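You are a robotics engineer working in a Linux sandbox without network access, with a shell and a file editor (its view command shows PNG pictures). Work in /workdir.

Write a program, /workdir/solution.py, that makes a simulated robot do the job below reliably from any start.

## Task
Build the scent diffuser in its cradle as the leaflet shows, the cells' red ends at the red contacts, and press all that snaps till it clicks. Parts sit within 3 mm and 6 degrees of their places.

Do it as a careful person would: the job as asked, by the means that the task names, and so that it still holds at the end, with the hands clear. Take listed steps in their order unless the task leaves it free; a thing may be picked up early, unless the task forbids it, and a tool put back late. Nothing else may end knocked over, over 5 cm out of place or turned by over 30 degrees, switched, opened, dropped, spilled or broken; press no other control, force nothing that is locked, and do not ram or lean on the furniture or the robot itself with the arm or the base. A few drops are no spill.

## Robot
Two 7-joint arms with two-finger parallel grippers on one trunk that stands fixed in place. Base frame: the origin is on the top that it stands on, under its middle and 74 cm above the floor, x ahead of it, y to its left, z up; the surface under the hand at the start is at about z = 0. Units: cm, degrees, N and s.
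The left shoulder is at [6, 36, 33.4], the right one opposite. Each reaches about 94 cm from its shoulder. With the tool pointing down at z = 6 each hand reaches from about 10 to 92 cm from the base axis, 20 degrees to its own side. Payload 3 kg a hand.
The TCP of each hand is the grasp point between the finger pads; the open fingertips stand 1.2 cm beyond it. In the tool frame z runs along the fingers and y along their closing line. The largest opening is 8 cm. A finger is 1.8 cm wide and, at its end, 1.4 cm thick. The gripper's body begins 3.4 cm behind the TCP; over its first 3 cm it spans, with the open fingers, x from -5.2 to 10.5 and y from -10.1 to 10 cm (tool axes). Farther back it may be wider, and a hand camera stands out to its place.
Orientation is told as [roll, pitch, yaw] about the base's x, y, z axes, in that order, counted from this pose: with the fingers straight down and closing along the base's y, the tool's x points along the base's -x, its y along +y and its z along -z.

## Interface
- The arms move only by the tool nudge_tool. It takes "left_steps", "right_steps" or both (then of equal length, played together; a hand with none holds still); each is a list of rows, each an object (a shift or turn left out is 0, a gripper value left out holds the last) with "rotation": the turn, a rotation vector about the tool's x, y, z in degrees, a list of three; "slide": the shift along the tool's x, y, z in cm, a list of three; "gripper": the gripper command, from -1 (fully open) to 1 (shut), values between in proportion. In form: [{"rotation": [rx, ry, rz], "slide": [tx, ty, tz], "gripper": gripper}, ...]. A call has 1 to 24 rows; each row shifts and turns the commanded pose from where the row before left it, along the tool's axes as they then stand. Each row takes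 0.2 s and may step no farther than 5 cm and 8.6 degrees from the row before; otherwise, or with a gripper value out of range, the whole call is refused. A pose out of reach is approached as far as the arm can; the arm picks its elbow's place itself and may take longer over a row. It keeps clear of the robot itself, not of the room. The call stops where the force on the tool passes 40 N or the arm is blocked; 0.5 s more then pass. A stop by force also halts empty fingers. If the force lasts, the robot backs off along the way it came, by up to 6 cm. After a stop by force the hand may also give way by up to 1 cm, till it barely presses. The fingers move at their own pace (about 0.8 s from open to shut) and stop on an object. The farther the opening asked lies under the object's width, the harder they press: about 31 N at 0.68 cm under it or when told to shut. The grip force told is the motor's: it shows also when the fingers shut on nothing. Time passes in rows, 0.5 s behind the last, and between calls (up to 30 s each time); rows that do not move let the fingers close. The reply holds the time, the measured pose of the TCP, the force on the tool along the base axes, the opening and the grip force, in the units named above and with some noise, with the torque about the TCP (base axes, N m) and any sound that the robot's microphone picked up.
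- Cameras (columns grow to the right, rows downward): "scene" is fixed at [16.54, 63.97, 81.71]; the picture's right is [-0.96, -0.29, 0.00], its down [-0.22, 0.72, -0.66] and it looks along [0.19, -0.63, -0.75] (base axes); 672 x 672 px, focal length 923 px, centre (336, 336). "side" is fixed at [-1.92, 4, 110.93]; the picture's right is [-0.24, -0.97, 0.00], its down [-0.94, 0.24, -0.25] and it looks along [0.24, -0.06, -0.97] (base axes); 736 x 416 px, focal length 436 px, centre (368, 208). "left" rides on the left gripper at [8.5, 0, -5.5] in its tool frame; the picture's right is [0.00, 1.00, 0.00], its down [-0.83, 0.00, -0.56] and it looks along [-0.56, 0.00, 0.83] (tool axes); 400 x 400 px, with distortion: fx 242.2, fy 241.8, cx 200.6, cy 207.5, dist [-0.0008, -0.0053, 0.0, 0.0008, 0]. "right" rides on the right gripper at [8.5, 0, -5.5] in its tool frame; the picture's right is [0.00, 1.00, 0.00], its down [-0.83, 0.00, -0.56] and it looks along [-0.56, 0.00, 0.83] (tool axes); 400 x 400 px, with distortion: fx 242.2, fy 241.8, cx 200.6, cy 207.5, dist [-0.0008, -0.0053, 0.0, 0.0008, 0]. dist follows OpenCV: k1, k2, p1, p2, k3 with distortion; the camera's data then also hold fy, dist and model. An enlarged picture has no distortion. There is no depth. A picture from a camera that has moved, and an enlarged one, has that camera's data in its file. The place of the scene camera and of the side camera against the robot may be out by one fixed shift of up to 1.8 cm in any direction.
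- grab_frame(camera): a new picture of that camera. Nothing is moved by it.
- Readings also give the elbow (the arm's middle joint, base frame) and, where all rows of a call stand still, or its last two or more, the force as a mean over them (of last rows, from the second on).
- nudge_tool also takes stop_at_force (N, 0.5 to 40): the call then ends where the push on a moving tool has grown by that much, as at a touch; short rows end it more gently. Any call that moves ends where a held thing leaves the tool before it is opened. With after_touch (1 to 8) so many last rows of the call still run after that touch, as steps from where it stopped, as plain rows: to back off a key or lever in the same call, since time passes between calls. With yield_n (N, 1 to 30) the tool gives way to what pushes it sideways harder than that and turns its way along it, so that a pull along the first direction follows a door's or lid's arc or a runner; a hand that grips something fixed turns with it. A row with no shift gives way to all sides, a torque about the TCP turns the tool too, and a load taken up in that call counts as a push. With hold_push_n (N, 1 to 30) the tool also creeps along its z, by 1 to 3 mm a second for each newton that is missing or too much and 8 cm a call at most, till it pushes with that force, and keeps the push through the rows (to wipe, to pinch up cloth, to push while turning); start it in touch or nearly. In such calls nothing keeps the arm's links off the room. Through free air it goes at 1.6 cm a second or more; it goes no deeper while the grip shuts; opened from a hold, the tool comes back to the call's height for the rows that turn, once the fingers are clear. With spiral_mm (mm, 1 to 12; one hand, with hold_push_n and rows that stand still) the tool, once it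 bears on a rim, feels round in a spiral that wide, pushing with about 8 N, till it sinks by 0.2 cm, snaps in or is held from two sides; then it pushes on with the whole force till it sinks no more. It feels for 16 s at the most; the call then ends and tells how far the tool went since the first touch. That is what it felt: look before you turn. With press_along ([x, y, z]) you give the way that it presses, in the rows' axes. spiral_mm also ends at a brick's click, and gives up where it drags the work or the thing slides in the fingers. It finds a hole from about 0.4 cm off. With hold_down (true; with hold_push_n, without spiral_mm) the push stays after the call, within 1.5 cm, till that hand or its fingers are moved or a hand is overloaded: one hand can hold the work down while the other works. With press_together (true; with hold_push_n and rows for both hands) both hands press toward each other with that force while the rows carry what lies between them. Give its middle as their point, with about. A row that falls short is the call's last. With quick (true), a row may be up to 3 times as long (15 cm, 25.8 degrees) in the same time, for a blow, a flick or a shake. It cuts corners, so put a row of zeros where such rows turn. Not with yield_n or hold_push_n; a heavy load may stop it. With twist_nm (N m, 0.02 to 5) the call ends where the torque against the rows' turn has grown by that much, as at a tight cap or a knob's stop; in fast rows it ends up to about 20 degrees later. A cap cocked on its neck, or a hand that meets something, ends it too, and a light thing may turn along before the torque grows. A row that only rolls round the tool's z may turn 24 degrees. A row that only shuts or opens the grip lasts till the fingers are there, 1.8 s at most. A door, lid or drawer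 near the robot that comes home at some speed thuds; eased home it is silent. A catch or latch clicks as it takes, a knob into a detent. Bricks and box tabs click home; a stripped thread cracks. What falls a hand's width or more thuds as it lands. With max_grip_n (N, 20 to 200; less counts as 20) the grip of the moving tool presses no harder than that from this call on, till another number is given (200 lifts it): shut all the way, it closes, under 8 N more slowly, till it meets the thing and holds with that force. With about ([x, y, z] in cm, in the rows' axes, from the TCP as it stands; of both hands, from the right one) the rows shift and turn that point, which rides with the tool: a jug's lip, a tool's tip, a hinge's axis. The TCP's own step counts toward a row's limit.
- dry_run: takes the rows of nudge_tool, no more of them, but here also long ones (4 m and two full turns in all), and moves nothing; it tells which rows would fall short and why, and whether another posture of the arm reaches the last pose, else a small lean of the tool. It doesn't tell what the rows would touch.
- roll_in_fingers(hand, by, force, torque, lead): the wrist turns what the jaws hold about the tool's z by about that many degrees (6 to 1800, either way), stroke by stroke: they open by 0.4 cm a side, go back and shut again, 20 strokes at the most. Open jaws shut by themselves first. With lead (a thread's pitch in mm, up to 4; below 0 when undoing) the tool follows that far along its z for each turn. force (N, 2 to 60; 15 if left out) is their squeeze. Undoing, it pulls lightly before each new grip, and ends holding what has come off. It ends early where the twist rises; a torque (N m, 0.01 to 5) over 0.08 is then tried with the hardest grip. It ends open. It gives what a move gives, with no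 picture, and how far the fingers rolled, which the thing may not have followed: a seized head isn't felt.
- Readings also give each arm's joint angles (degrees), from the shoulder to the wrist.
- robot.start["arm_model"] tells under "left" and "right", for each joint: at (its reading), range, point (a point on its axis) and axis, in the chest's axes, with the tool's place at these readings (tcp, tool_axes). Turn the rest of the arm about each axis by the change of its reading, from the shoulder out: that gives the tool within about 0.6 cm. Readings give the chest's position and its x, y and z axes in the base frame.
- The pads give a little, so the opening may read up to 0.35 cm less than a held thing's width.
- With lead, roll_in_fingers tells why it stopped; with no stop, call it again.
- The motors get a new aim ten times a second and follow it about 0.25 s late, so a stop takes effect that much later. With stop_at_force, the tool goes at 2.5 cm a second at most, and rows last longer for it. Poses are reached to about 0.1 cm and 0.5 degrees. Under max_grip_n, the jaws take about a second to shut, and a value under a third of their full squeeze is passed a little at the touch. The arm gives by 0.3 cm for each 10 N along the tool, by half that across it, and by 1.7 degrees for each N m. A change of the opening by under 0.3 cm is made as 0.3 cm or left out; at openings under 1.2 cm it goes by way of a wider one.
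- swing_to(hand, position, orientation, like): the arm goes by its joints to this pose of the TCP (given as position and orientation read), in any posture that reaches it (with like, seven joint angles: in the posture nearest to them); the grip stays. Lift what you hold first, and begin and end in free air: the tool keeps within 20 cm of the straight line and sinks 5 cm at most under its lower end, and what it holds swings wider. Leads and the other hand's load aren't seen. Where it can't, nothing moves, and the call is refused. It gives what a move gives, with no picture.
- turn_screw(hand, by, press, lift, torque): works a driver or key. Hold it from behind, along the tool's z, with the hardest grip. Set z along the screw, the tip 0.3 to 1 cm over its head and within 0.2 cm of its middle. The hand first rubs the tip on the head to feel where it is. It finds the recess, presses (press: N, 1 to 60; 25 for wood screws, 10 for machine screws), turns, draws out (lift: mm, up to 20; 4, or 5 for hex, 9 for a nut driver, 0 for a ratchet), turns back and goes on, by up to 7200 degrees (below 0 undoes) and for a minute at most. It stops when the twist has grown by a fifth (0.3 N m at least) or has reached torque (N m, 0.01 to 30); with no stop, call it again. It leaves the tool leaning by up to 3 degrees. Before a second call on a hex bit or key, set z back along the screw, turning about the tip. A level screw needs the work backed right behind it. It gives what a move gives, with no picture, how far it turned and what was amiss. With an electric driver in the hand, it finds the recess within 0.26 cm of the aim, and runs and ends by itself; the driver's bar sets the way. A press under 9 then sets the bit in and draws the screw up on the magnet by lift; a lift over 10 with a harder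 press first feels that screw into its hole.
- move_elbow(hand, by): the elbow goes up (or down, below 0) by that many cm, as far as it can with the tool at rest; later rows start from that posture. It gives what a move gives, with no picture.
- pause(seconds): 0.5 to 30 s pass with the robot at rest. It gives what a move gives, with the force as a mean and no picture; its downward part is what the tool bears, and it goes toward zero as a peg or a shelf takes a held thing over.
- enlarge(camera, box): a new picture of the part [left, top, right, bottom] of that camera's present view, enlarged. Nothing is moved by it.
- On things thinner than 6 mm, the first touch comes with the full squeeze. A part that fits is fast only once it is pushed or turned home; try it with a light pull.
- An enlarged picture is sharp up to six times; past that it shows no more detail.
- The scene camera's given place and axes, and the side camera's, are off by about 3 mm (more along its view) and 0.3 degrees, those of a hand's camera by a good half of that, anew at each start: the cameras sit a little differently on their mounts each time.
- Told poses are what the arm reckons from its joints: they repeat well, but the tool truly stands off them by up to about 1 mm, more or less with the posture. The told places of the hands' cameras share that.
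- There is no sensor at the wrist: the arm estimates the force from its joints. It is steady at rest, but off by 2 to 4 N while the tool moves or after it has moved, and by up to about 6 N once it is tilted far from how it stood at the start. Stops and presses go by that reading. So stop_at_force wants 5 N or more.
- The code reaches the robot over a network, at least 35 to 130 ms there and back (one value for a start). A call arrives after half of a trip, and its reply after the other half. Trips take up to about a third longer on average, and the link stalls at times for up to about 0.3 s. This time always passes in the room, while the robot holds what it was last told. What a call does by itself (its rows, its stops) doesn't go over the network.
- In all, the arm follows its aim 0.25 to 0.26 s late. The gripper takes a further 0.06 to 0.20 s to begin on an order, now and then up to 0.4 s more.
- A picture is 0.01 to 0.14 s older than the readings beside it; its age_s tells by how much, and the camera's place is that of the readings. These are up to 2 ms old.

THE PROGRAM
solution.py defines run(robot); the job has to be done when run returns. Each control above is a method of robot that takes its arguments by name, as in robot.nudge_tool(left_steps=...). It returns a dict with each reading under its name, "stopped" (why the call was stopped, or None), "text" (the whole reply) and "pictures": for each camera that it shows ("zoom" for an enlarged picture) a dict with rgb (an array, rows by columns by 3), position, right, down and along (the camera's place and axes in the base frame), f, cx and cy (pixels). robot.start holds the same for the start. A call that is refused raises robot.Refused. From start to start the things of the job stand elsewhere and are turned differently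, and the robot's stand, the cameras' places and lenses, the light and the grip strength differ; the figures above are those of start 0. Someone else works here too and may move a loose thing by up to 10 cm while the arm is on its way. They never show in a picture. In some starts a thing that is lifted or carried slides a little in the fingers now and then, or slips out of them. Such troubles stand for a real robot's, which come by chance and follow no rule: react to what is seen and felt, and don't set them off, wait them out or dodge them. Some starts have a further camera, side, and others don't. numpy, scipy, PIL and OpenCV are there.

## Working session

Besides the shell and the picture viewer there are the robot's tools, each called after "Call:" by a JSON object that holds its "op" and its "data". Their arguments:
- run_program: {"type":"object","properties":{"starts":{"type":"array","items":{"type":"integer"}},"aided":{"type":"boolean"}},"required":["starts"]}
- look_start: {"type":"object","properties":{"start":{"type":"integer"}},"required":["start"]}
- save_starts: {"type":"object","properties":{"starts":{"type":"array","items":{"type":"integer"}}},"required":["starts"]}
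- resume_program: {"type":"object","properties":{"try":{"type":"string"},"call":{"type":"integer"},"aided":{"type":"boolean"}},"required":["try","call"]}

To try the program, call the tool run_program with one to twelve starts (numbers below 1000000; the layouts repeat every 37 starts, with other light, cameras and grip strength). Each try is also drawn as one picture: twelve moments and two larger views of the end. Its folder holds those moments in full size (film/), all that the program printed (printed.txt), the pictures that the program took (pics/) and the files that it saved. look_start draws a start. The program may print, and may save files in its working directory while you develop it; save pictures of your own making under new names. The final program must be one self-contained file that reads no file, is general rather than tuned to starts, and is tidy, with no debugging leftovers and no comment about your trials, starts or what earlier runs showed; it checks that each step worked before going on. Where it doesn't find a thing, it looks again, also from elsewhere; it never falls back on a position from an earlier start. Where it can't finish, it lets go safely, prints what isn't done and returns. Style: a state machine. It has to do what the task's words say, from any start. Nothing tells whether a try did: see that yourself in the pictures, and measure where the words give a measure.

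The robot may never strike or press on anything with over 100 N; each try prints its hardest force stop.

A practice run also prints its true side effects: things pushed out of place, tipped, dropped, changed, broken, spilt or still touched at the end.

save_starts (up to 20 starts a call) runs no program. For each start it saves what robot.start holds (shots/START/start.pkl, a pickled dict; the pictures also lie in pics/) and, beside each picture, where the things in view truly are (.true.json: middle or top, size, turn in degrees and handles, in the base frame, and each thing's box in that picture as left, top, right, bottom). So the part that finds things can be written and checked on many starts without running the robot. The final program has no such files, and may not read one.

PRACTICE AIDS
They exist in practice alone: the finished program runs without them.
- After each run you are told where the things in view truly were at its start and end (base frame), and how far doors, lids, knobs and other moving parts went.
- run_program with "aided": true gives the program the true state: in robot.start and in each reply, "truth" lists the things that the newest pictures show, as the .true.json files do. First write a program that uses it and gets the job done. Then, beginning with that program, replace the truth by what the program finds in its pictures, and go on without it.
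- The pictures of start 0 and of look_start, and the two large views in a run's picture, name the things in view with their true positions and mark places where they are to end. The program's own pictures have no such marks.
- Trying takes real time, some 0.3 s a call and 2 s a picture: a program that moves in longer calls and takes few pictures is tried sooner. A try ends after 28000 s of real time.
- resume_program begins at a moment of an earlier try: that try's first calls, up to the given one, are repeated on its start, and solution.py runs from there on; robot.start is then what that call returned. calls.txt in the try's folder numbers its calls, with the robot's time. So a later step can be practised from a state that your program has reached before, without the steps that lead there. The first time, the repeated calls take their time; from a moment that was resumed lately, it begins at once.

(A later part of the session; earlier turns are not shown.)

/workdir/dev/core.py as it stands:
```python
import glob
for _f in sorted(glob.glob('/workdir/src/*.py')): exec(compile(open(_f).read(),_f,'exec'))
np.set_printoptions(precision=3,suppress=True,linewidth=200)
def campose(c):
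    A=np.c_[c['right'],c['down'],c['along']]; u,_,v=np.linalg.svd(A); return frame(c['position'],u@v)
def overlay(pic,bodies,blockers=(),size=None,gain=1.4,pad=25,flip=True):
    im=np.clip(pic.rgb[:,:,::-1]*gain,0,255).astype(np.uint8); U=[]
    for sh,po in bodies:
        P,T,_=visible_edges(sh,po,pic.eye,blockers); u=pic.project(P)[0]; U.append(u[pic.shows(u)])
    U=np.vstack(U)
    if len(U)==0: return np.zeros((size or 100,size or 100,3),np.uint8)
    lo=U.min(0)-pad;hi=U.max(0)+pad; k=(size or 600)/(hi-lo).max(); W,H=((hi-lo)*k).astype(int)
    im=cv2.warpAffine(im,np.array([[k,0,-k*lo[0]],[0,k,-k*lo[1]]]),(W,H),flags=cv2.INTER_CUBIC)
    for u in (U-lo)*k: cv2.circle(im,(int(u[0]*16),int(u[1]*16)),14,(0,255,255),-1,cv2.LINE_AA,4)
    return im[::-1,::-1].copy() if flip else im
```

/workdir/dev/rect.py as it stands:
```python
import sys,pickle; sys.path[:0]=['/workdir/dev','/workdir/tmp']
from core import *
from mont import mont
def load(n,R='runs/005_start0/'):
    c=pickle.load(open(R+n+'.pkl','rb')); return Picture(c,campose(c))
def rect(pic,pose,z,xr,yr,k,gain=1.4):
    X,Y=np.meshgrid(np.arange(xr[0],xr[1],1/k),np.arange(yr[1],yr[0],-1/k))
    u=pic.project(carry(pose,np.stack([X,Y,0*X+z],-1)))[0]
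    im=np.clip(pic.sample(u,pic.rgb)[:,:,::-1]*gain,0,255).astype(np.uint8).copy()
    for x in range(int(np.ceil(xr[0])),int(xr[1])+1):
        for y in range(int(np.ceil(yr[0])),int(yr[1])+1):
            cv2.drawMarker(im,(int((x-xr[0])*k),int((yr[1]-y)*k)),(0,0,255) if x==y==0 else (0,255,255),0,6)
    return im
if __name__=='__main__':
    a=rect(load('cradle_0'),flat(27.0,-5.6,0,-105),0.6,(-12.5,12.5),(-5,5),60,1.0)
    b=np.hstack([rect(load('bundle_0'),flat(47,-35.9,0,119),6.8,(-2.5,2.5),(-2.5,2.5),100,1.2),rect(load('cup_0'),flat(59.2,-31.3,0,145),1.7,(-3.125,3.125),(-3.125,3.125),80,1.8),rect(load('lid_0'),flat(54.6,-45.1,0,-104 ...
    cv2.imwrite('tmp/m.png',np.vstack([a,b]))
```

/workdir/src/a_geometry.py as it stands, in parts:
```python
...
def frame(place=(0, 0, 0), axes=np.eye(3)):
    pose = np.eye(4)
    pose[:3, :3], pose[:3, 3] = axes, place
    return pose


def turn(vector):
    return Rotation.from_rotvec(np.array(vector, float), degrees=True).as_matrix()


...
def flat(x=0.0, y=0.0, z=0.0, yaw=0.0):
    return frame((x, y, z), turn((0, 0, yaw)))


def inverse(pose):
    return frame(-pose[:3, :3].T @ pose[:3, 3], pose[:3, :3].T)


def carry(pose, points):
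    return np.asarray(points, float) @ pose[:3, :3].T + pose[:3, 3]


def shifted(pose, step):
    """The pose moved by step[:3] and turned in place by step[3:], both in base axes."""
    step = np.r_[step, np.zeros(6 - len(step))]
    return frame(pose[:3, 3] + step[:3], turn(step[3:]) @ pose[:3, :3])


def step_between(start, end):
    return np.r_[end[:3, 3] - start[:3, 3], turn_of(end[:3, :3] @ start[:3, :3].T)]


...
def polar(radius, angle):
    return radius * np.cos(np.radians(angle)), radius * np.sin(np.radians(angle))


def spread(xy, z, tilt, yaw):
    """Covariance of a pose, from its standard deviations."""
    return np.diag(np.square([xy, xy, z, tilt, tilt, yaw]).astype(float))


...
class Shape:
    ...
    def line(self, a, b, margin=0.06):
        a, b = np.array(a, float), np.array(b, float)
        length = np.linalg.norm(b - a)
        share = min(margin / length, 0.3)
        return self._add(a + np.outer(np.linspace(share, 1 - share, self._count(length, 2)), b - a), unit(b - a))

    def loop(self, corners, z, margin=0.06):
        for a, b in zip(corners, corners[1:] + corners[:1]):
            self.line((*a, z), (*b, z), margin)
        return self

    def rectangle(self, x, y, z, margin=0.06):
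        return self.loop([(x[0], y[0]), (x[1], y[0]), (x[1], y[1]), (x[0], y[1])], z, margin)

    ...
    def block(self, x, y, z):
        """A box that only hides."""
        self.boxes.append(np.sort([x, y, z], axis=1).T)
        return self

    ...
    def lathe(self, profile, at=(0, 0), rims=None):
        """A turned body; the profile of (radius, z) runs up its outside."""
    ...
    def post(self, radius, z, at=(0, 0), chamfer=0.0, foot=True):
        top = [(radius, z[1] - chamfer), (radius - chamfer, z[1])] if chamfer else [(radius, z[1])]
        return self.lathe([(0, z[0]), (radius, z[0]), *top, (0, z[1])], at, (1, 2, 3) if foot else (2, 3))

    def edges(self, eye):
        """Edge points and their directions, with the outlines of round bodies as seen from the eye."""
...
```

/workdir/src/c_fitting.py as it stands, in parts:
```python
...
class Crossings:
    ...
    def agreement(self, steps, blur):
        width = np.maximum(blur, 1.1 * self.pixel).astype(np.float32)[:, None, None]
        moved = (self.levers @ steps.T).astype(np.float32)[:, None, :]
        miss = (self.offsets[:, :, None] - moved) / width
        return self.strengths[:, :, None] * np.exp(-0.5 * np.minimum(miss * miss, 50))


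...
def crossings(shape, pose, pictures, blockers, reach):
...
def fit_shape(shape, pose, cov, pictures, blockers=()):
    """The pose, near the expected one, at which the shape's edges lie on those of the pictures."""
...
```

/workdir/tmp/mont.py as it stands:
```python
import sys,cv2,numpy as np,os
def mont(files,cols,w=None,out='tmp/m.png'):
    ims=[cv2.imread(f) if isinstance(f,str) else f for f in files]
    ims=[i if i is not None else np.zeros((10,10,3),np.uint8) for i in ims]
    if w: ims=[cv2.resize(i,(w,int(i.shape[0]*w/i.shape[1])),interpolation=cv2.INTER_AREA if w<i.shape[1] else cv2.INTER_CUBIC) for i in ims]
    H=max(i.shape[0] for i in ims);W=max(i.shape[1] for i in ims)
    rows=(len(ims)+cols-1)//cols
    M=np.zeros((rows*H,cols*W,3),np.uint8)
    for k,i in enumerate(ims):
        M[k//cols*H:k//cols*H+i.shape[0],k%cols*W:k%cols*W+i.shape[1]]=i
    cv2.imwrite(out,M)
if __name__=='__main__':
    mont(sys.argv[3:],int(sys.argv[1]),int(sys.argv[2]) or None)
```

View /workdir/tmp/m.png

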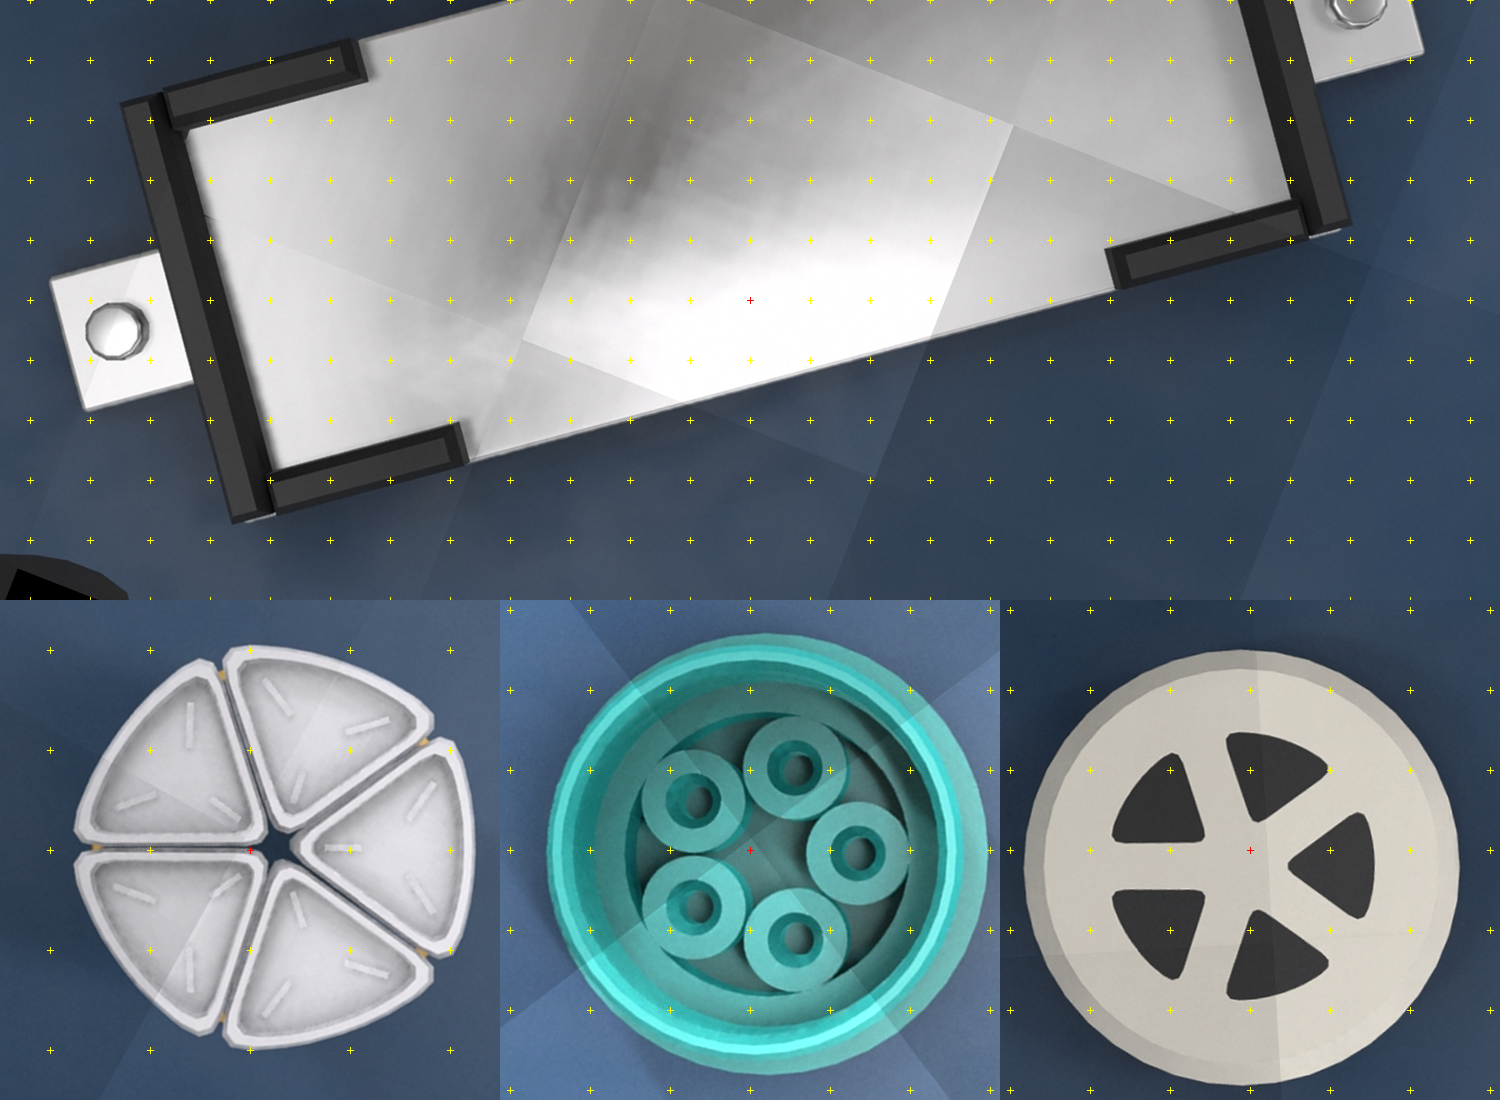

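```bash
cd /workdir; cat > dev/pfit.py <<'E'
import sys,pickle; sys.path[:0]=['/workdir/dev','/workdir/tmp']
from core import *
from rect import load
from mont import mont
from types import SimpleNamespace as NS
S=(-1,1)
def pm(a): return (-a,a)
def chassis(p):
    s=Shape().box(pm(p.L),pm(p.W),(0,p.h)).box(pm(p.l),pm(p.w),(p.h,p.h2))
    for a in S:
        s.post(p.br,(p.h2,p.bz),(p.fx+a*p.fp,-a*p.fp)).post(p.br,(p.h2,p.bz),(p.fx+a*p.fp,a*p.fp)).post(p.pr,(p.bz,p.pz),(p.fx+a*p.fp,a*p.fp),0.1)
        s.post(p.br,(p.h2,p.sz),(a*p.sx,-p.sy)).post(p.br,(p.h2,p.sz),(a*p.sx,p.sy)).post(p.pr,(p.sz,p.qz),(a*p.sx,p.sy),0.1)
        s.box((p.r0,p.r1),(a*p.c0,a*p.c1),(p.h2,p.rz)).box((p.s0,p.s1),(a*p.c0,a*p.c1),(p.h2,p.rz2))
        for x in (p.k0,p.k1):
            xs=(x-p.kw,x+p.kw)
            s.box(xs,(a*p.y1,a*p.y2),(p.h2,p.kz0),posts=False).box(xs,(a*p.y0,a*p.y1),(p.h2,p.kz),foot=False).box(xs,(a*p.y2,a*p.y3),(p.h2,p.kz))
    return s
def cover(p):
    s=Shape().box(pm(p.L),pm(p.W),(0,p.h)).rectangle((p.x0,p.x1),pm(p.wy),p.h)
    s.lathe([(p.ro,p.h),(p.ro,p.rz),(p.ri,p.rz),(p.ri,p.h)],(p.gx,0),rims=(1,2)).arc(p.gr,p.h,(p.gx,0)).arc(p.kr,p.h,(0,p.ky))
    for a in S: s.arc(p.hr,p.h,(a*p.hx,p.hy)).arc(p.dr,p.h,(a*p.hx,p.dy))
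    return s
def cradle(p):
    s=Shape()
    for a in S:
        s.line((-p.x0,a*p.W,p.h),(p.x0,a*p.W,p.h)).line((-p.L,a*p.W,0),(p.L,a*p.W,0))
        s.line((a*p.l,-p.w,p.h),(a*p.l,p.w,p.h)).rectangle((a*p.t0,a*p.t1),pm(p.W),p.z)
        s.block((a*p.l,a*p.L),pm(p.W),(0,p.z-.2)).block((a*p.t0,a*p.t1),pm(p.W),(0,p.z))
        s.loop([(a*p.L,-p.tw),(a*p.T,-p.tw),(a*p.T,p.tw),(a*p.L,p.tw)],p.th).block((a*p.L,a*p.T),pm(p.tw),(0,p.th)).post(p.br,(p.th,p.bz),(a*p.bx,0))
        for b in S:
            s.rectangle((a*p.x0,a*p.l),(b*p.w,b*p.W),p.h).block((a*p.x0,a*p.l),(b*p.w,b*p.W),(p.h,p.z-.2))
            s.rectangle((a*p.x1,a*p.x2),(b*p.u0,b*p.u1),p.z).block((a*p.x1,a*p.x2),(b*p.u0,b*p.u1),(p.h,p.z))
    return s.block(pm(p.L),pm(p.W),(0,p.h))
def fan(p):
    s=Shape(.12).box(pm(p.L),pm(p.L),(0,p.h),margin=.35,posts=False).arc(p.r,p.h).arc(p.hub,p.hz)
    for a in S:
        for b in S: s.arc(p.hr,p.h,(a*p.hx,b*p.hx))
    return s
def board(p):
    s=Shape(.12).box(pm(p.L),pm(p.W),(0,p.h),margin=.3,posts=False)
    s.box(pm(p.pw),(p.py-p.pw,p.py+p.pw),(p.h,p.pz),foot=False).post(p.sr,(p.pz,p.top),(0,p.py),.1,foot=False)
    for a in S:
        s.arc(p.hr,p.h,(a*p.hx,p.hy)).box((a*p.kx-p.kw,a*p.kx+p.kw),(p.ky-p.kw,p.ky+p.kw),(p.h,p.kz)).post(p.kr,(p.kz,p.top2),(a*p.kx,p.ky),.1)
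    return s
def hatch(p):
    return Shape(.12).box(pm(p.L),pm(p.W),(p.z0,p.h),posts=False).box(pm(p.l),pm(p.w),(p.h,p.top))
def button(p):
    return Shape(.08).lathe([(0,0),(p.r,0),(p.r,p.z),(p.r2,p.h),(0,p.h)])
def knob(p):
    return Shape(.08).post(p.r,(0,p.h))
def cup(p):
    s=Shape(.15).lathe([(0,0),(p.r,0),(p.r,p.z1),(p.r2,p.z1),(p.r2,p.z2),(p.r3,p.h),(p.r4,p.h),(p.r5,p.z3),(p.r5,p.z4),(0,p.z4)],rims=(1,2,3,4,5,6,7))
    for k in range(5): s.arc(p.so,p.sz,polar(p.sr,72*k)).arc(p.si,p.sz,polar(p.sr,72*k))
    return s
def five(s,pts,z,close=True):
    for k in range(5):
        c=[tuple(turn((0,0,72*k))[:2,:2]@q) for q in pts]
        for a,b in zip(c,c[1:]): s.line((*a,z),(*b,z),.04)
    return s
def lid(p):
    s=Shape(.12).lathe([(0,0),(p.r0,0),(p.r0,p.z0),(p.r,p.z0),(p.r,p.z1),(p.r2,p.h),(0,p.h)],rims=(3,4,5))
    for b in S: five(s,[(p.x0,b*p.y0),(p.x1,b*p.y1)],p.h)
    for k in range(5): s.arc(p.ra,p.h,start=72*k-19,end=72*k+19)
    return s
def bundle(p):
    s=Shape(.1)
    for b in S:
        five(s,[(p.x0,b*p.y0),(p.x1,b*p.y1)],p.h); five(s,[(p.u0,b*p.v0),(p.u1,b*p.v1)],p.h)
        for z in (p.h,p.zc): five(s,[(p.a0,0),(p.a1,b*.5),(p.a2,b*.95)],z)
        five(s,[(p.b0,0),(p.b1,b*.45),(p.b2,b*.85)],p.h)
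        five(s,[(p.c0,0),(p.c1,b*.45),(p.c2,b*.85)],p.zb)
    s.arc(p.rb,p.z1).arc(p.rb,p.z2)
    s.cones+=[(0,0,1.8,.6,1.8,p.zc),(0,0,1.95,p.zc,1.95,p.h),(0,0,1.95,p.h,0,p.h)]
    return s
def sleeve(p):
    s=Shape(.15); 
    for z in pm(p.h): s.arc(p.r,z).arc(p.ri,z)
    s.flanks.append((0,0,p.r,-p.h,p.r,p.h)); return s
def cell(p):
    return Shape(.1).lathe([(0,-p.a),(p.r,-p.a),(p.r,p.m),(p.r,p.b),(0,p.b)])
LIE=turn((0,90,0))
J=dict(
chassis=(chassis,flat(15.5,13.9,0,118),dict(L=8.8,W=2.9,h=.7,l=8.5,w=2.55,h2=.95,br=.38,bz=1.25,fx=5.5,fp=1.6,pr=.18,pz=2.9,sz=1.65,sx=1.6,sy=1.7,qz=2.4,r0=-3.0,r1=-2.8,c0=.5,c1=1.7,rz=2.6,s0=-8.3,s1=-8.1,rz2=2.9,k0=-6.8,k1=-4.2,kw=.25,y0=.07,y1=.35,y2=1.85,y3=2.13,kz0=1.45,kz=2.25)),
cover=(cover,flat(30.3,-39.5,0,75),dict(L=8.8,W=2.9,h=3.0,x0=-8.0,x1=-3.2,wy=2.08,ro=2.31,ri=2.15,rz=3.4,gx=5.5,gr=1.5,kr=.41,ky=.8,hr=.33,hx=1.1,hy=-1.3,dr=.26,dy=-2.45)),
cradle=(cradle,flat(29.26,-5.97,0,-90),dict(L=9.5,W=3.55,h=.5,l=8.85,w=2.95,x0=5.6,t0=9.05,t1=9.5,z=1.2,tw=1.15,T=11.4,th=.35,br=.45,bz=.65,bx=10.45,x1=5.8,x2=8.6,u0=3.15,u1=3.5)),
fan=(fan,flat(48.7,.5,0,138),dict(L=2,h=1,r=1.7,hub=.72,hz=.95,hr=.2,hx=1.6)),
board=(board,flat(31.3,12.1,0,-80),dict(L=2.2,W=2.3,h=.16,pw=.65,py=.8,pz=1.1,sr=.3,top=2.8,top2=2.8,hr=.2,hx=1.6,hy=1.7,kx=1.1,ky=-1.3,kw=.42,kz=.9,kr=.22)),
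hatch=(hatch,flat(53.3,27.6,0,-177),dict(L=2.65,W=2.35,z0=.6,h=.8,l=1.25,w=.5,top=1.6)),
retainer=(button,flat(42.5,-5.5,0),dict(r=.6,z=.78,r2=.48,h=.9)),
red=(button,flat(36.6,-.7,0),dict(r=.7,z=.98,r2=.58,h=1.1)),
knob=(knob,flat(47.1,-11.5,0),dict(r=.93,h=1.5)),
cup=(cup,flat(59.2,-31.3,0,145),dict(r=2.75,z1=2.0,r2=2.5,z2=3.15,r3=2.38,h=3.3,r4=2.28,r5=2.15,z3=3.15,z4=1.7,so=.65,si=.35,sz=1.7,sr=1.13)),
lid=(lid,flat(54.6,-45.1,0,-104),dict(r0=2.4,z0=.6,r=2.75,z1=1.7,r2=2.47,h=2.0,x0=.68,y0=.13,x1=1.35,y1=.62,ra=1.65)),
bundle=(bundle,flat(47,-35.9,0,119),dict(h=6.8,zc=5.9,x0=.3,y0=.18,x1=1.6,y1=1.1,u0=.45,v0=.08,u1=1.55,v1=.9,a0=2.0,a1=1.95,a2=1.82,b0=1.85,b1=1.81,b2=1.71,c0=1.9,c1=1.86,c2=1.75,zb=.6,rb=2.0,z1=3.1,z2=3.35)),
sleeve=(sleeve,frame((43.7,-20,2.8),turn((0,0,46))@LIE),dict(r=2.8,ri=2.6,h=3.4)),
cell=(cell,frame((43,8.9,.7),turn((0,0,102))@LIE),dict(r=.7,a=2.5,m=1.3,b=2.4)),
)
def pfit(name,pics=None,fixed=(),iters=6,spec=None,cov0=None):
    f,pose,par=spec or J[name]; keys=[k for k in par if k not in fixed]; x0=np.array([par[k] for k in keys],float); x=x0.copy()
    pics=pics or [load(f'{name}_{i}') for i in range(4)]
    mk=lambda x:f(NS(**{**par,**dict(zip(keys,x))}))
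    cov=spread(.2,.12,.2,1.0) if cov0 is None else cov0
    poses=[pose]*len(pics); n=len(keys)
    for it in range(iters):
        sh=mk(x); H=np.zeros((n+6*len(pics),)*2); g=np.zeros(len(H)); sup=[]
        H[:n,:n]+=np.eye(n)/.1**2; g[:n]+=(x0-x)/.1**2
        shs=[mk(x+1e-4*e) for e in np.eye(n)]
        for v,pic in enumerate(pics):
            if it<2: F=fit_shape(sh,pose,cov,[pic]); poses[v]=F.pose
            cr=crossings(sh,poses[v],[pic],(),.25); eye=carry(inverse(poses[v]),pic.eye); P=sh.edges(eye)[0]
            D=np.stack([(((q.edges(eye)[0]-P)[cr.index]@poses[v][:3,:3].T)*cr.levers[:,:3]).sum(1)/1e-4 if len(q.edges(eye)[0])==len(P) else np.zeros(len(cr.index)) for q in shs],1)
            blur=max(.07*.65**it,.018); ag=cr.agreement(np.zeros((1,6)),blur)[:,:,0]; b=ag.argmax(1); r=np.arange(len(b)); w=ag[r,b]/.02**2
            A=np.zeros((len(b),len(H))); A[:,:n]=D; A[:,n+6*v:n+6*v+6]=cr.levers
            H+=A.T*w@A; g+=A.T*w@cr.offsets[r,b]; I=np.linalg.inv(cov); sl=slice(n+6*v,n+6*v+6); H[sl,sl]+=I*10; g[sl]+=10*I@step_between(poses[v],pose); sup.append(round(float(ag[r,b].mean()),2))
        d=np.linalg.solve(H,g); x=x+d[:n]; poses=[shifted(p,d[n+6*v:n+6*v+6]) for v,p in enumerate(poses)]
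    print(name,sup,' '.join(f'{k}={v:.3f}' for k,v in zip(keys,x)))
    print('   ',[step_between(pose,p).round(2).tolist() for p in poses])
    return [overlay(pic,[(mk(x),p)],size=SIZE) for pic,p in zip(pics,poses)]
SIZE=400
FIX=dict(chassis=('L',),cover=('L',),fan=('L',),board=('L',),hatch=('L','top'),retainer=('r',),red=('r',),knob=('h',),cup=('r',),lid=('h',),bundle=('h',),sleeve=('h',),cell=('a',),cradle=())
if __name__=='__main__':
    SIZE=int(sys.argv[1]); ims=[]
    for n in sys.argv[3:]: ims+=pfit(n,fixed=FIX[n],iters=9)
    mont(ims,int(sys.argv[2]))
E
time python3 dev/pfit.py 760 3 chassis cradle; cp tmp/m.png tmp/m1.png; python3 dev/pfit.py 370 4 cover fan board hatch retainer red knob cell;  cp tmp/m.png tmp/m2.png; python3 dev/pfit.py 400 4 cup lid bundle sleeve
```

```text
chassis [0.58, 0.6, 0.62, 0.57] W=2.905 h=0.756 l=8.492 w=2.538 h2=1.028 br=0.372 bz=1.342 fx=5.499 fp=1.602 pr=0.167 pz=2.927 sz=1.836 sx=1.600 sy=1.705 qz=2.529 r0=-3.025 r1=-2.820 c0=0.499 c1=1.703 rz=2.554 s0=-8.391 s1=-8.186 rz2=2.795 k0=-7.008 k1=-4.207 kw=0.290 y0=0.054 y1=0.337 y2=1.866 y3=2.137 kz0=1.415 kz=2.162
    [[0.02, 0.04, 0.03, 0.01, 0.06, -0.48], [-0.07, 0.08, -0.04, -0.07, 0.11, -0.51], [-0.0, -0.03, 0.0, 0.14, 0.06, -0.53], [-0.03, -0.11, -0.01, 0.29, -0.3, -0.44]]
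cradle [0.53, 0.6, 0.6, 0.55] L=9.573 W=3.632 h=0.474 l=8.942 w=2.976 x0=5.654 t0=9.115 t1=9.543 z=1.147 tw=1.156 T=11.443 th=0.271 br=0.454 bz=0.578 bx=10.503 x1=5.807 x2=8.615 u0=3.121 u1=3.528
    [[-0.0, 0.01, -0.26, -0.0, -0.0, -0.05], [0.03, -0.32, 0.03, 0.24, -0.05, -0.04], [-0.05, -0.1, 0.2, -0.02, 0.11, -0.03], [0.03, -0.15, -0.03, 0.11, -0.2, -0.22]]
cover [0.78, 0.82, 0.84, 0.81] W=2.904 h=2.896 x0=-7.985 x1=-3.204 wy=2.086 ro=2.321 ri=2.149 rz=3.244 gx=5.493 gr=1.477 kr=0.399 ky=0.799 hr=0.319 hx=1.098 hy=-1.296 dr=0.251 dy=-2.455
    [[-0.13, 0.17, -0.11, 0.03, -0.01, -0.03], [-0.13, 0.08, -0.18, -0.12, 0.06, -0.06], [0.09, 0.08, -0.16, 0.04, 0.05, -0.04], [-0.18, 0.06, -0.14, -0.09, 0.03, -0.05]]
fan [0.87, 0.88, 0.85, 0.82] h=0.986 r=1.702 hub=0.720 hz=0.950 hr=0.203 hx=1.595
    [[-0.26, 0.08, -0.05, -0.0, -0.0, 0.27], [-0.22, 0.01, -0.06, -0.04, 0.01, 0.27], [-0.06, 0.2, -0.13, -0.01, 0.06, 0.29], [0.02, 0.12, -0.14, 0.04, 0.07, 0.25]]
board [0.76, 0.74, 0.75, 0.68] W=2.297 h=0.146 pw=0.680 py=0.803 pz=1.164 sr=0.298 top=2.753 top2=2.801 hr=0.204 hx=1.593 hy=1.692 kx=1.093 ky=-1.291 kw=0.436 kz=0.921 kr=0.222
    [[-0.05, 0.09, -0.06, -0.0, 0.05, 0.23], [-0.14, 0.05, -0.09, -0.04, 0.03, 0.07], [0.03, 0.04, -0.07, 0.03, 0.03, 0.17], [0.04, 0.05, -0.1, 0.06, 0.08, 0.22]]
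hatch [0.76, 0.61, 0.66, 0.61] W=2.350 z0=0.544 h=0.657 l=1.296 w=0.541
    [[-0.15, 0.01, -0.18, -0.04, -0.0, -0.2], [-0.24, -0.08, -0.18, 0.01, 0.07, -0.2], [-0.06, -0.06, -0.17, 0.02, 0.01, -0.14], [-0.19, -0.15, -0.15, 0.06, 0.04, -0.29]]
retainer [0.91, 0.84, 0.8, 0.81] z=0.766 r2=0.478 h=0.897
    [[-0.24, 0.07, -0.01, -0.0, -0.0, -0.0], [-0.2, -0.06, -0.03, -0.0, -0.0, -0.0], [-0.12, 0.21, -0.03, -0.0, 0.0, 0.0], [-0.02, 0.21, -0.1, -0.0, 0.0, 0.0]]
red [0.9, 0.81, 0.79, 0.78] z=0.960 r2=0.578 h=1.093
    [[-0.26, 0.08, -0.01, -0.0, -0.0, 0.0], [-0.19, -0.03, -0.04, -0.0, -0.0, 0.0], [-0.16, 0.2, -0.05, -0.0, 0.0, -0.0], [-0.18, -0.08, -0.06, 0.0, -0.0, -0.0]]
knob [0.68, 0.64, 0.65, 0.71] r=0.910
    [[-0.19, 0.05, -0.02, -0.0, -0.0, 0.0], [-0.19, -0.11, -0.01, -0.01, 0.0, 0.0], [-0.08, 0.14, -0.05, 0.0, 0.01, 0.0], [-0.02, 0.17, -0.11, 0.0, 0.01, 0.0]]
cell [0.85, 0.87, 0.82, 0.77] r=0.709 m=1.250 b=2.316
    [[-0.12, 0.08, 0.05, 0.0, 0.0, 0.44], [-0.31, -0.0, -0.01, -0.01, -0.0, 0.42], [-0.07, 0.0, -0.11, 0.05, 0.01, 0.36], [-0.26, -0.04, -0.16, -0.07, -0.01, 0.14]]
cup [0.78, 0.79, 0.79, 0.74] z1=1.886 r2=2.446 z2=3.149 r3=2.355 h=3.286 r4=2.246 r5=2.146 z3=3.126 z4=1.700 so=0.642 si=0.339 sz=1.883 sr=1.129
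    [[-0.15, 0.16, -0.09, 0.01, 0.04, 0.24], [-0.16, 0.08, -0.12, -0.02, 0.04, 0.22], [0.07, 0.14, -0.13, 0.02, 0.07, 0.19], [0.08, 0.05, -0.15, 0.05, 0.05, 0.13]]
lid [0.86, 0.85, 0.87, 0.88] r0=2.400 z0=0.701 r=2.766 z1=1.694 r2=2.466 x0=0.680 y0=0.130 x1=1.349 y1=0.621 ra=1.669
    [[-0.16, 0.16, -0.0, -0.01, 0.01, 0.14], [-0.31, 0.02, -0.07, -0.03, 0.03, 0.11], [-0.04, 0.17, -0.06, 0.0, 0.03, 0.14], [0.0, 0.21, -0.1, 0.02, 0.06, 0.11]]
bundle [0.77, 0.66, 0.6, 0.6] zc=5.869 x0=0.309 y0=0.167 x1=1.597 y1=1.104 u0=0.410 v0=0.135 u1=1.519 v1=0.943 a0=1.967 a1=1.923 a2=1.806 b0=1.859 b1=1.825 b2=1.710 c0=1.966 c1=1.933 c2=1.840 zb=0.843 rb=1.988 z1=3.394 z2=3.570
    [[-0.16, 0.22, 0.08, -0.03, -0.02, -0.04], [-0.21, 0.09, -0.1, -0.03, 0.02, -0.12], [-0.0, 0.23, -0.1, 0.03, 0.04, -0.02], [0.04, 0.21, -0.14, 0.08, 0.08, 0.02]]
sleeve [0.56, 0.38, 0.62, 0.61] r=2.755 ri=2.711
    [[-0.22, 0.15, -0.02, -0.04, 0.04, 1.28], [-0.2, 0.1, -0.14, 0.02, -0.02, 1.13], [-0.09, 0.24, -0.06, 0.19, -0.18, 1.61], [-0.04, 0.18, -0.16, 0.03, -0.03, 0.83]]
real	0m7.117s
user	0m11.575s
sys	0m0.355s
```

View /workdir/tmp/m.png

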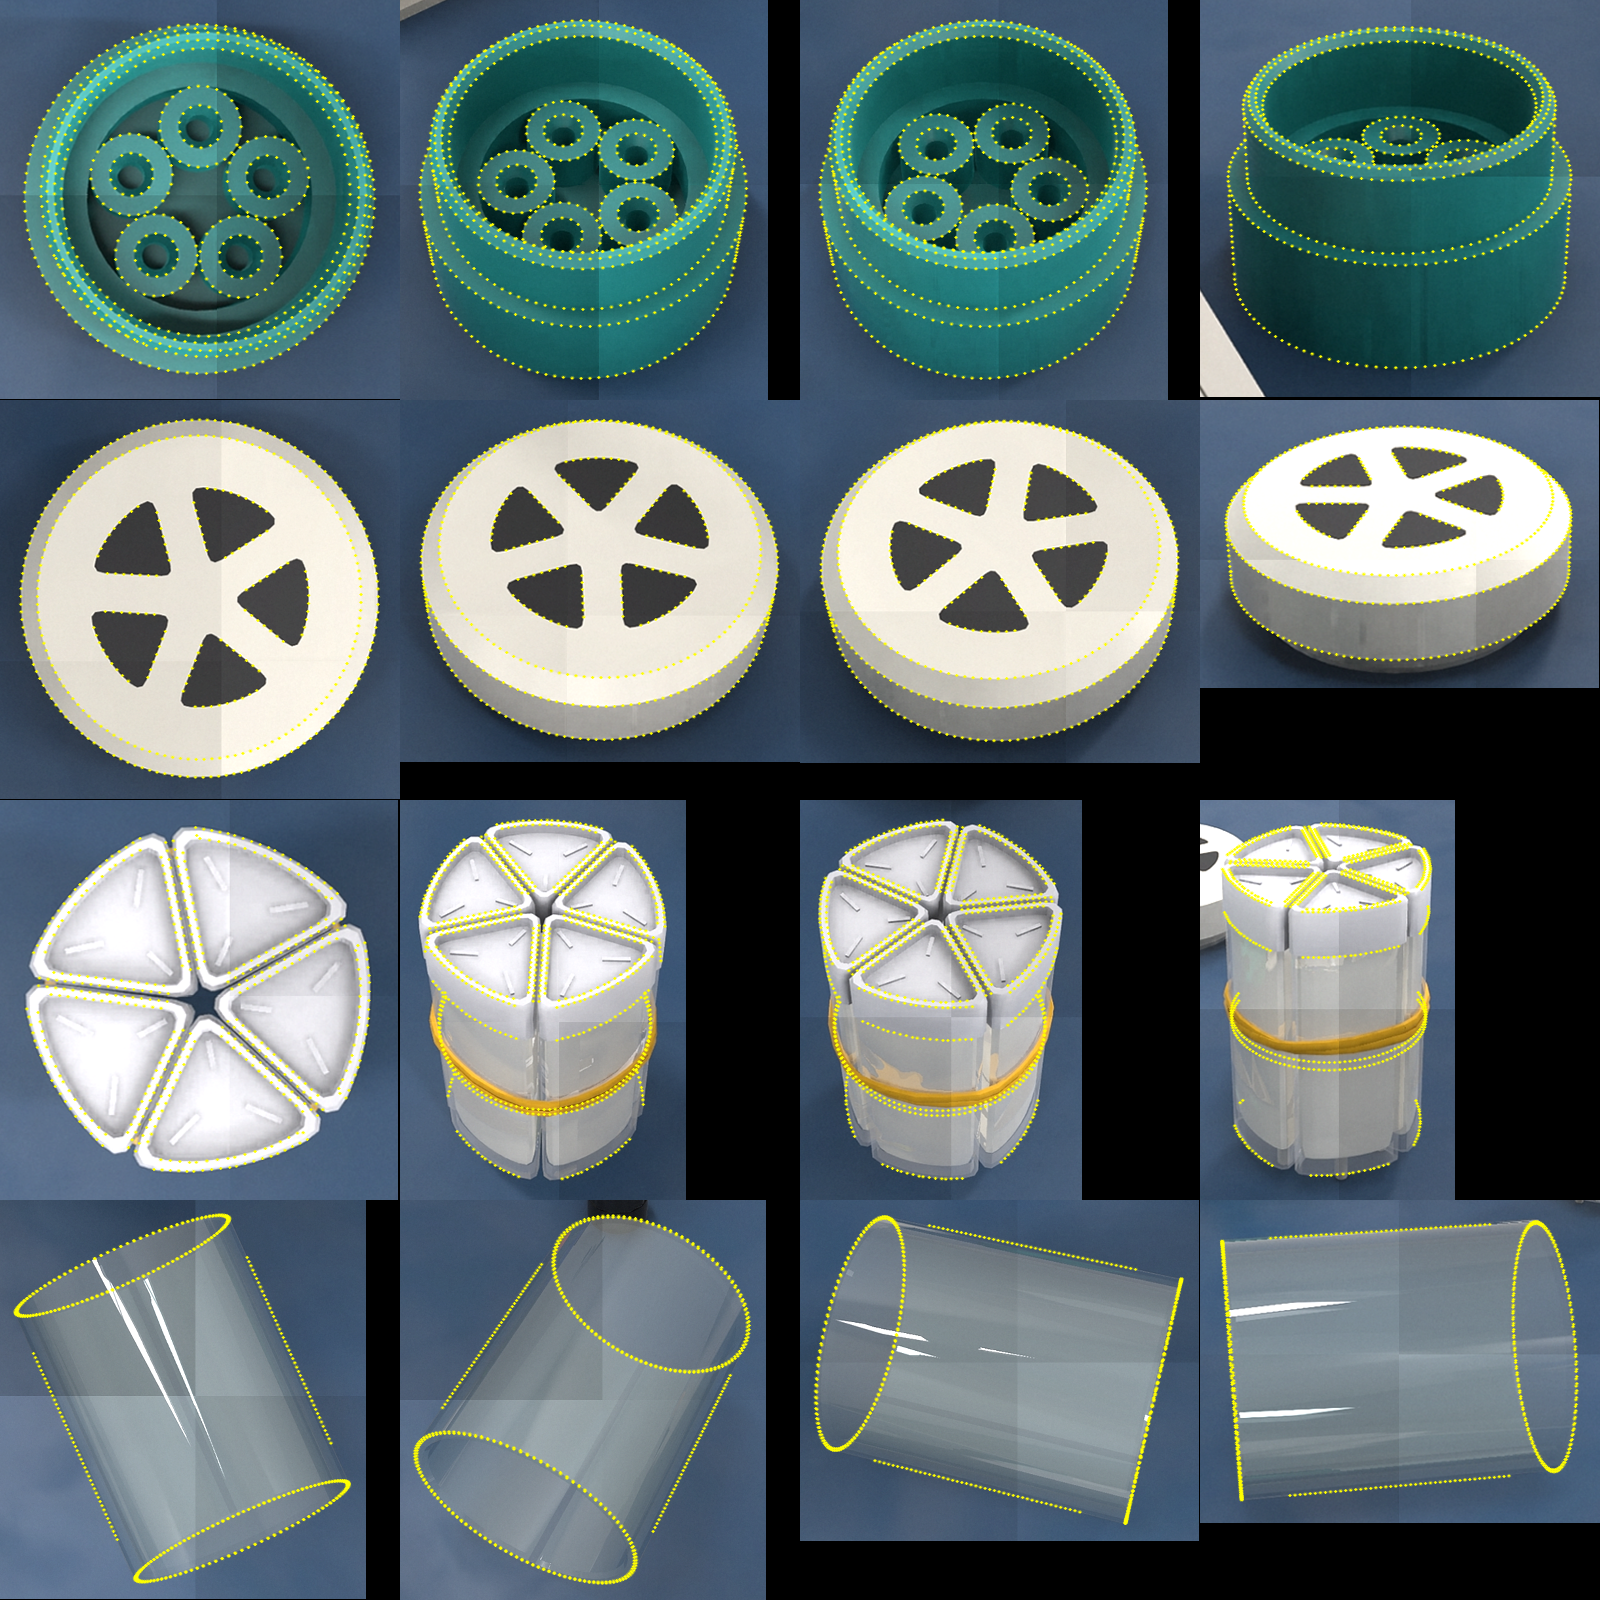

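```bash
cd /workdir; python3 - <<'E'
import sys; sys.path[:0]=['/workdir/dev','/workdir/tmp']
import pfit as P
from pfit import *
J['chassis'][2].update(h=.8,h2=1.05,bz=1.35,pz=3.05,sz=1.85,qz=2.55,s0=-8.4,s1=-8.2,rz2=2.8,rz=2.6,k0=-7.0,kw=.3,kz0=1.45,kz=2.2)
J['bundle'][2].update(z1=3.75,z2=4.05,rb=2.05,zb=.85)
J['hatch'][2].update(z0=.55,h=.7,l=1.3,w=.55)
P.SIZE=900
a=pfit('chassis',fixed=('L',),iters=9); b=pfit('cradle',iters=9)
P.SIZE=300
c=pfit('bundle',fixed=('h',),iters=9); d=pfit('hatch',fixed=('L',),iters=9)
def pad(i,h,w): 
    o=np.zeros((h,w,3),np.uint8); o[:i.shape[0],:i.shape[1]]=i[:h,:w]; return o
cv2.imwrite('tmp/m.png',np.vstack([np.hstack([pad(a[2],800,900),pad(b[3],800,900)]),np.hstack([pad(a[3],330,900),pad(c[3],330,300),pad(d[3],330,300),pad(d[1],330,300)])]))
E
```

```text
chassis [0.62, 0.6, 0.61, 0.62] W=2.903 h=0.762 l=8.508 w=2.553 h2=1.080 br=0.375 bz=1.382 fx=5.494 fp=1.600 pr=0.167 pz=2.968 sz=1.878 sx=1.598 sy=1.702 qz=2.570 r0=-3.018 r1=-2.813 c0=0.497 c1=1.703 rz=2.592 s0=-8.373 s1=-8.169 rz2=2.836 k0=-6.992 k1=-4.196 kw=0.290 y0=0.058 y1=0.332 y2=1.866 y3=2.134 kz0=1.457 kz=2.205
    [[0.03, 0.04, 0.03, 0.03, 0.03, -0.49], [-0.06, 0.08, -0.07, -0.08, -0.03, -0.56], [-0.01, -0.03, -0.03, 0.01, 0.11, -0.46], [0.02, -0.07, -0.03, 0.16, -0.09, -0.51]]
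cradle [0.53, 0.6, 0.6, 0.55] L=9.573 W=3.632 h=0.474 l=8.942 w=2.976 x0=5.654 t0=9.115 t1=9.543 z=1.147 tw=1.156 T=11.443 th=0.271 br=0.454 bz=0.578 bx=10.503 x1=5.807 x2=8.615 u0=3.121 u1=3.528
    [[-0.0, 0.01, -0.26, -0.0, -0.0, -0.05], [0.03, -0.32, 0.03, 0.24, -0.05, -0.04], [-0.05, -0.1, 0.2, -0.02, 0.11, -0.03], [0.03, -0.15, -0.03, 0.11, -0.2, -0.22]]
bundle [0.77, 0.66, 0.63, 0.64] zc=5.869 x0=0.309 y0=0.167 x1=1.597 y1=1.104 u0=0.410 v0=0.135 u1=1.519 v1=0.943 a0=1.966 a1=1.922 a2=1.806 b0=1.859 b1=1.824 b2=1.710 c0=1.970 c1=1.937 c2=1.844 zb=0.858 rb=2.074 z1=3.779 z2=4.095
    [[-0.16, 0.22, 0.08, -0.03, -0.02, -0.04], [-0.2, 0.09, -0.1, -0.05, 0.01, -0.12], [-0.0, 0.23, -0.1, 0.03, 0.03, -0.02], [0.03, 0.24, -0.12, 0.1, 0.04, 0.01]]
hatch [0.78, 0.7, 0.75, 0.69] W=2.350 z0=0.339 h=0.474 l=1.347 w=0.588 top=1.335
    [[-0.15, 0.01, -0.03, 0.01, 0.0, -0.2], [-0.2, -0.04, -0.07, -0.0, -0.01, -0.23], [-0.05, -0.08, -0.01, 0.03, -0.0, -0.13], [-0.17, -0.09, 0.01, 0.07, 0.02, -0.27]]
```

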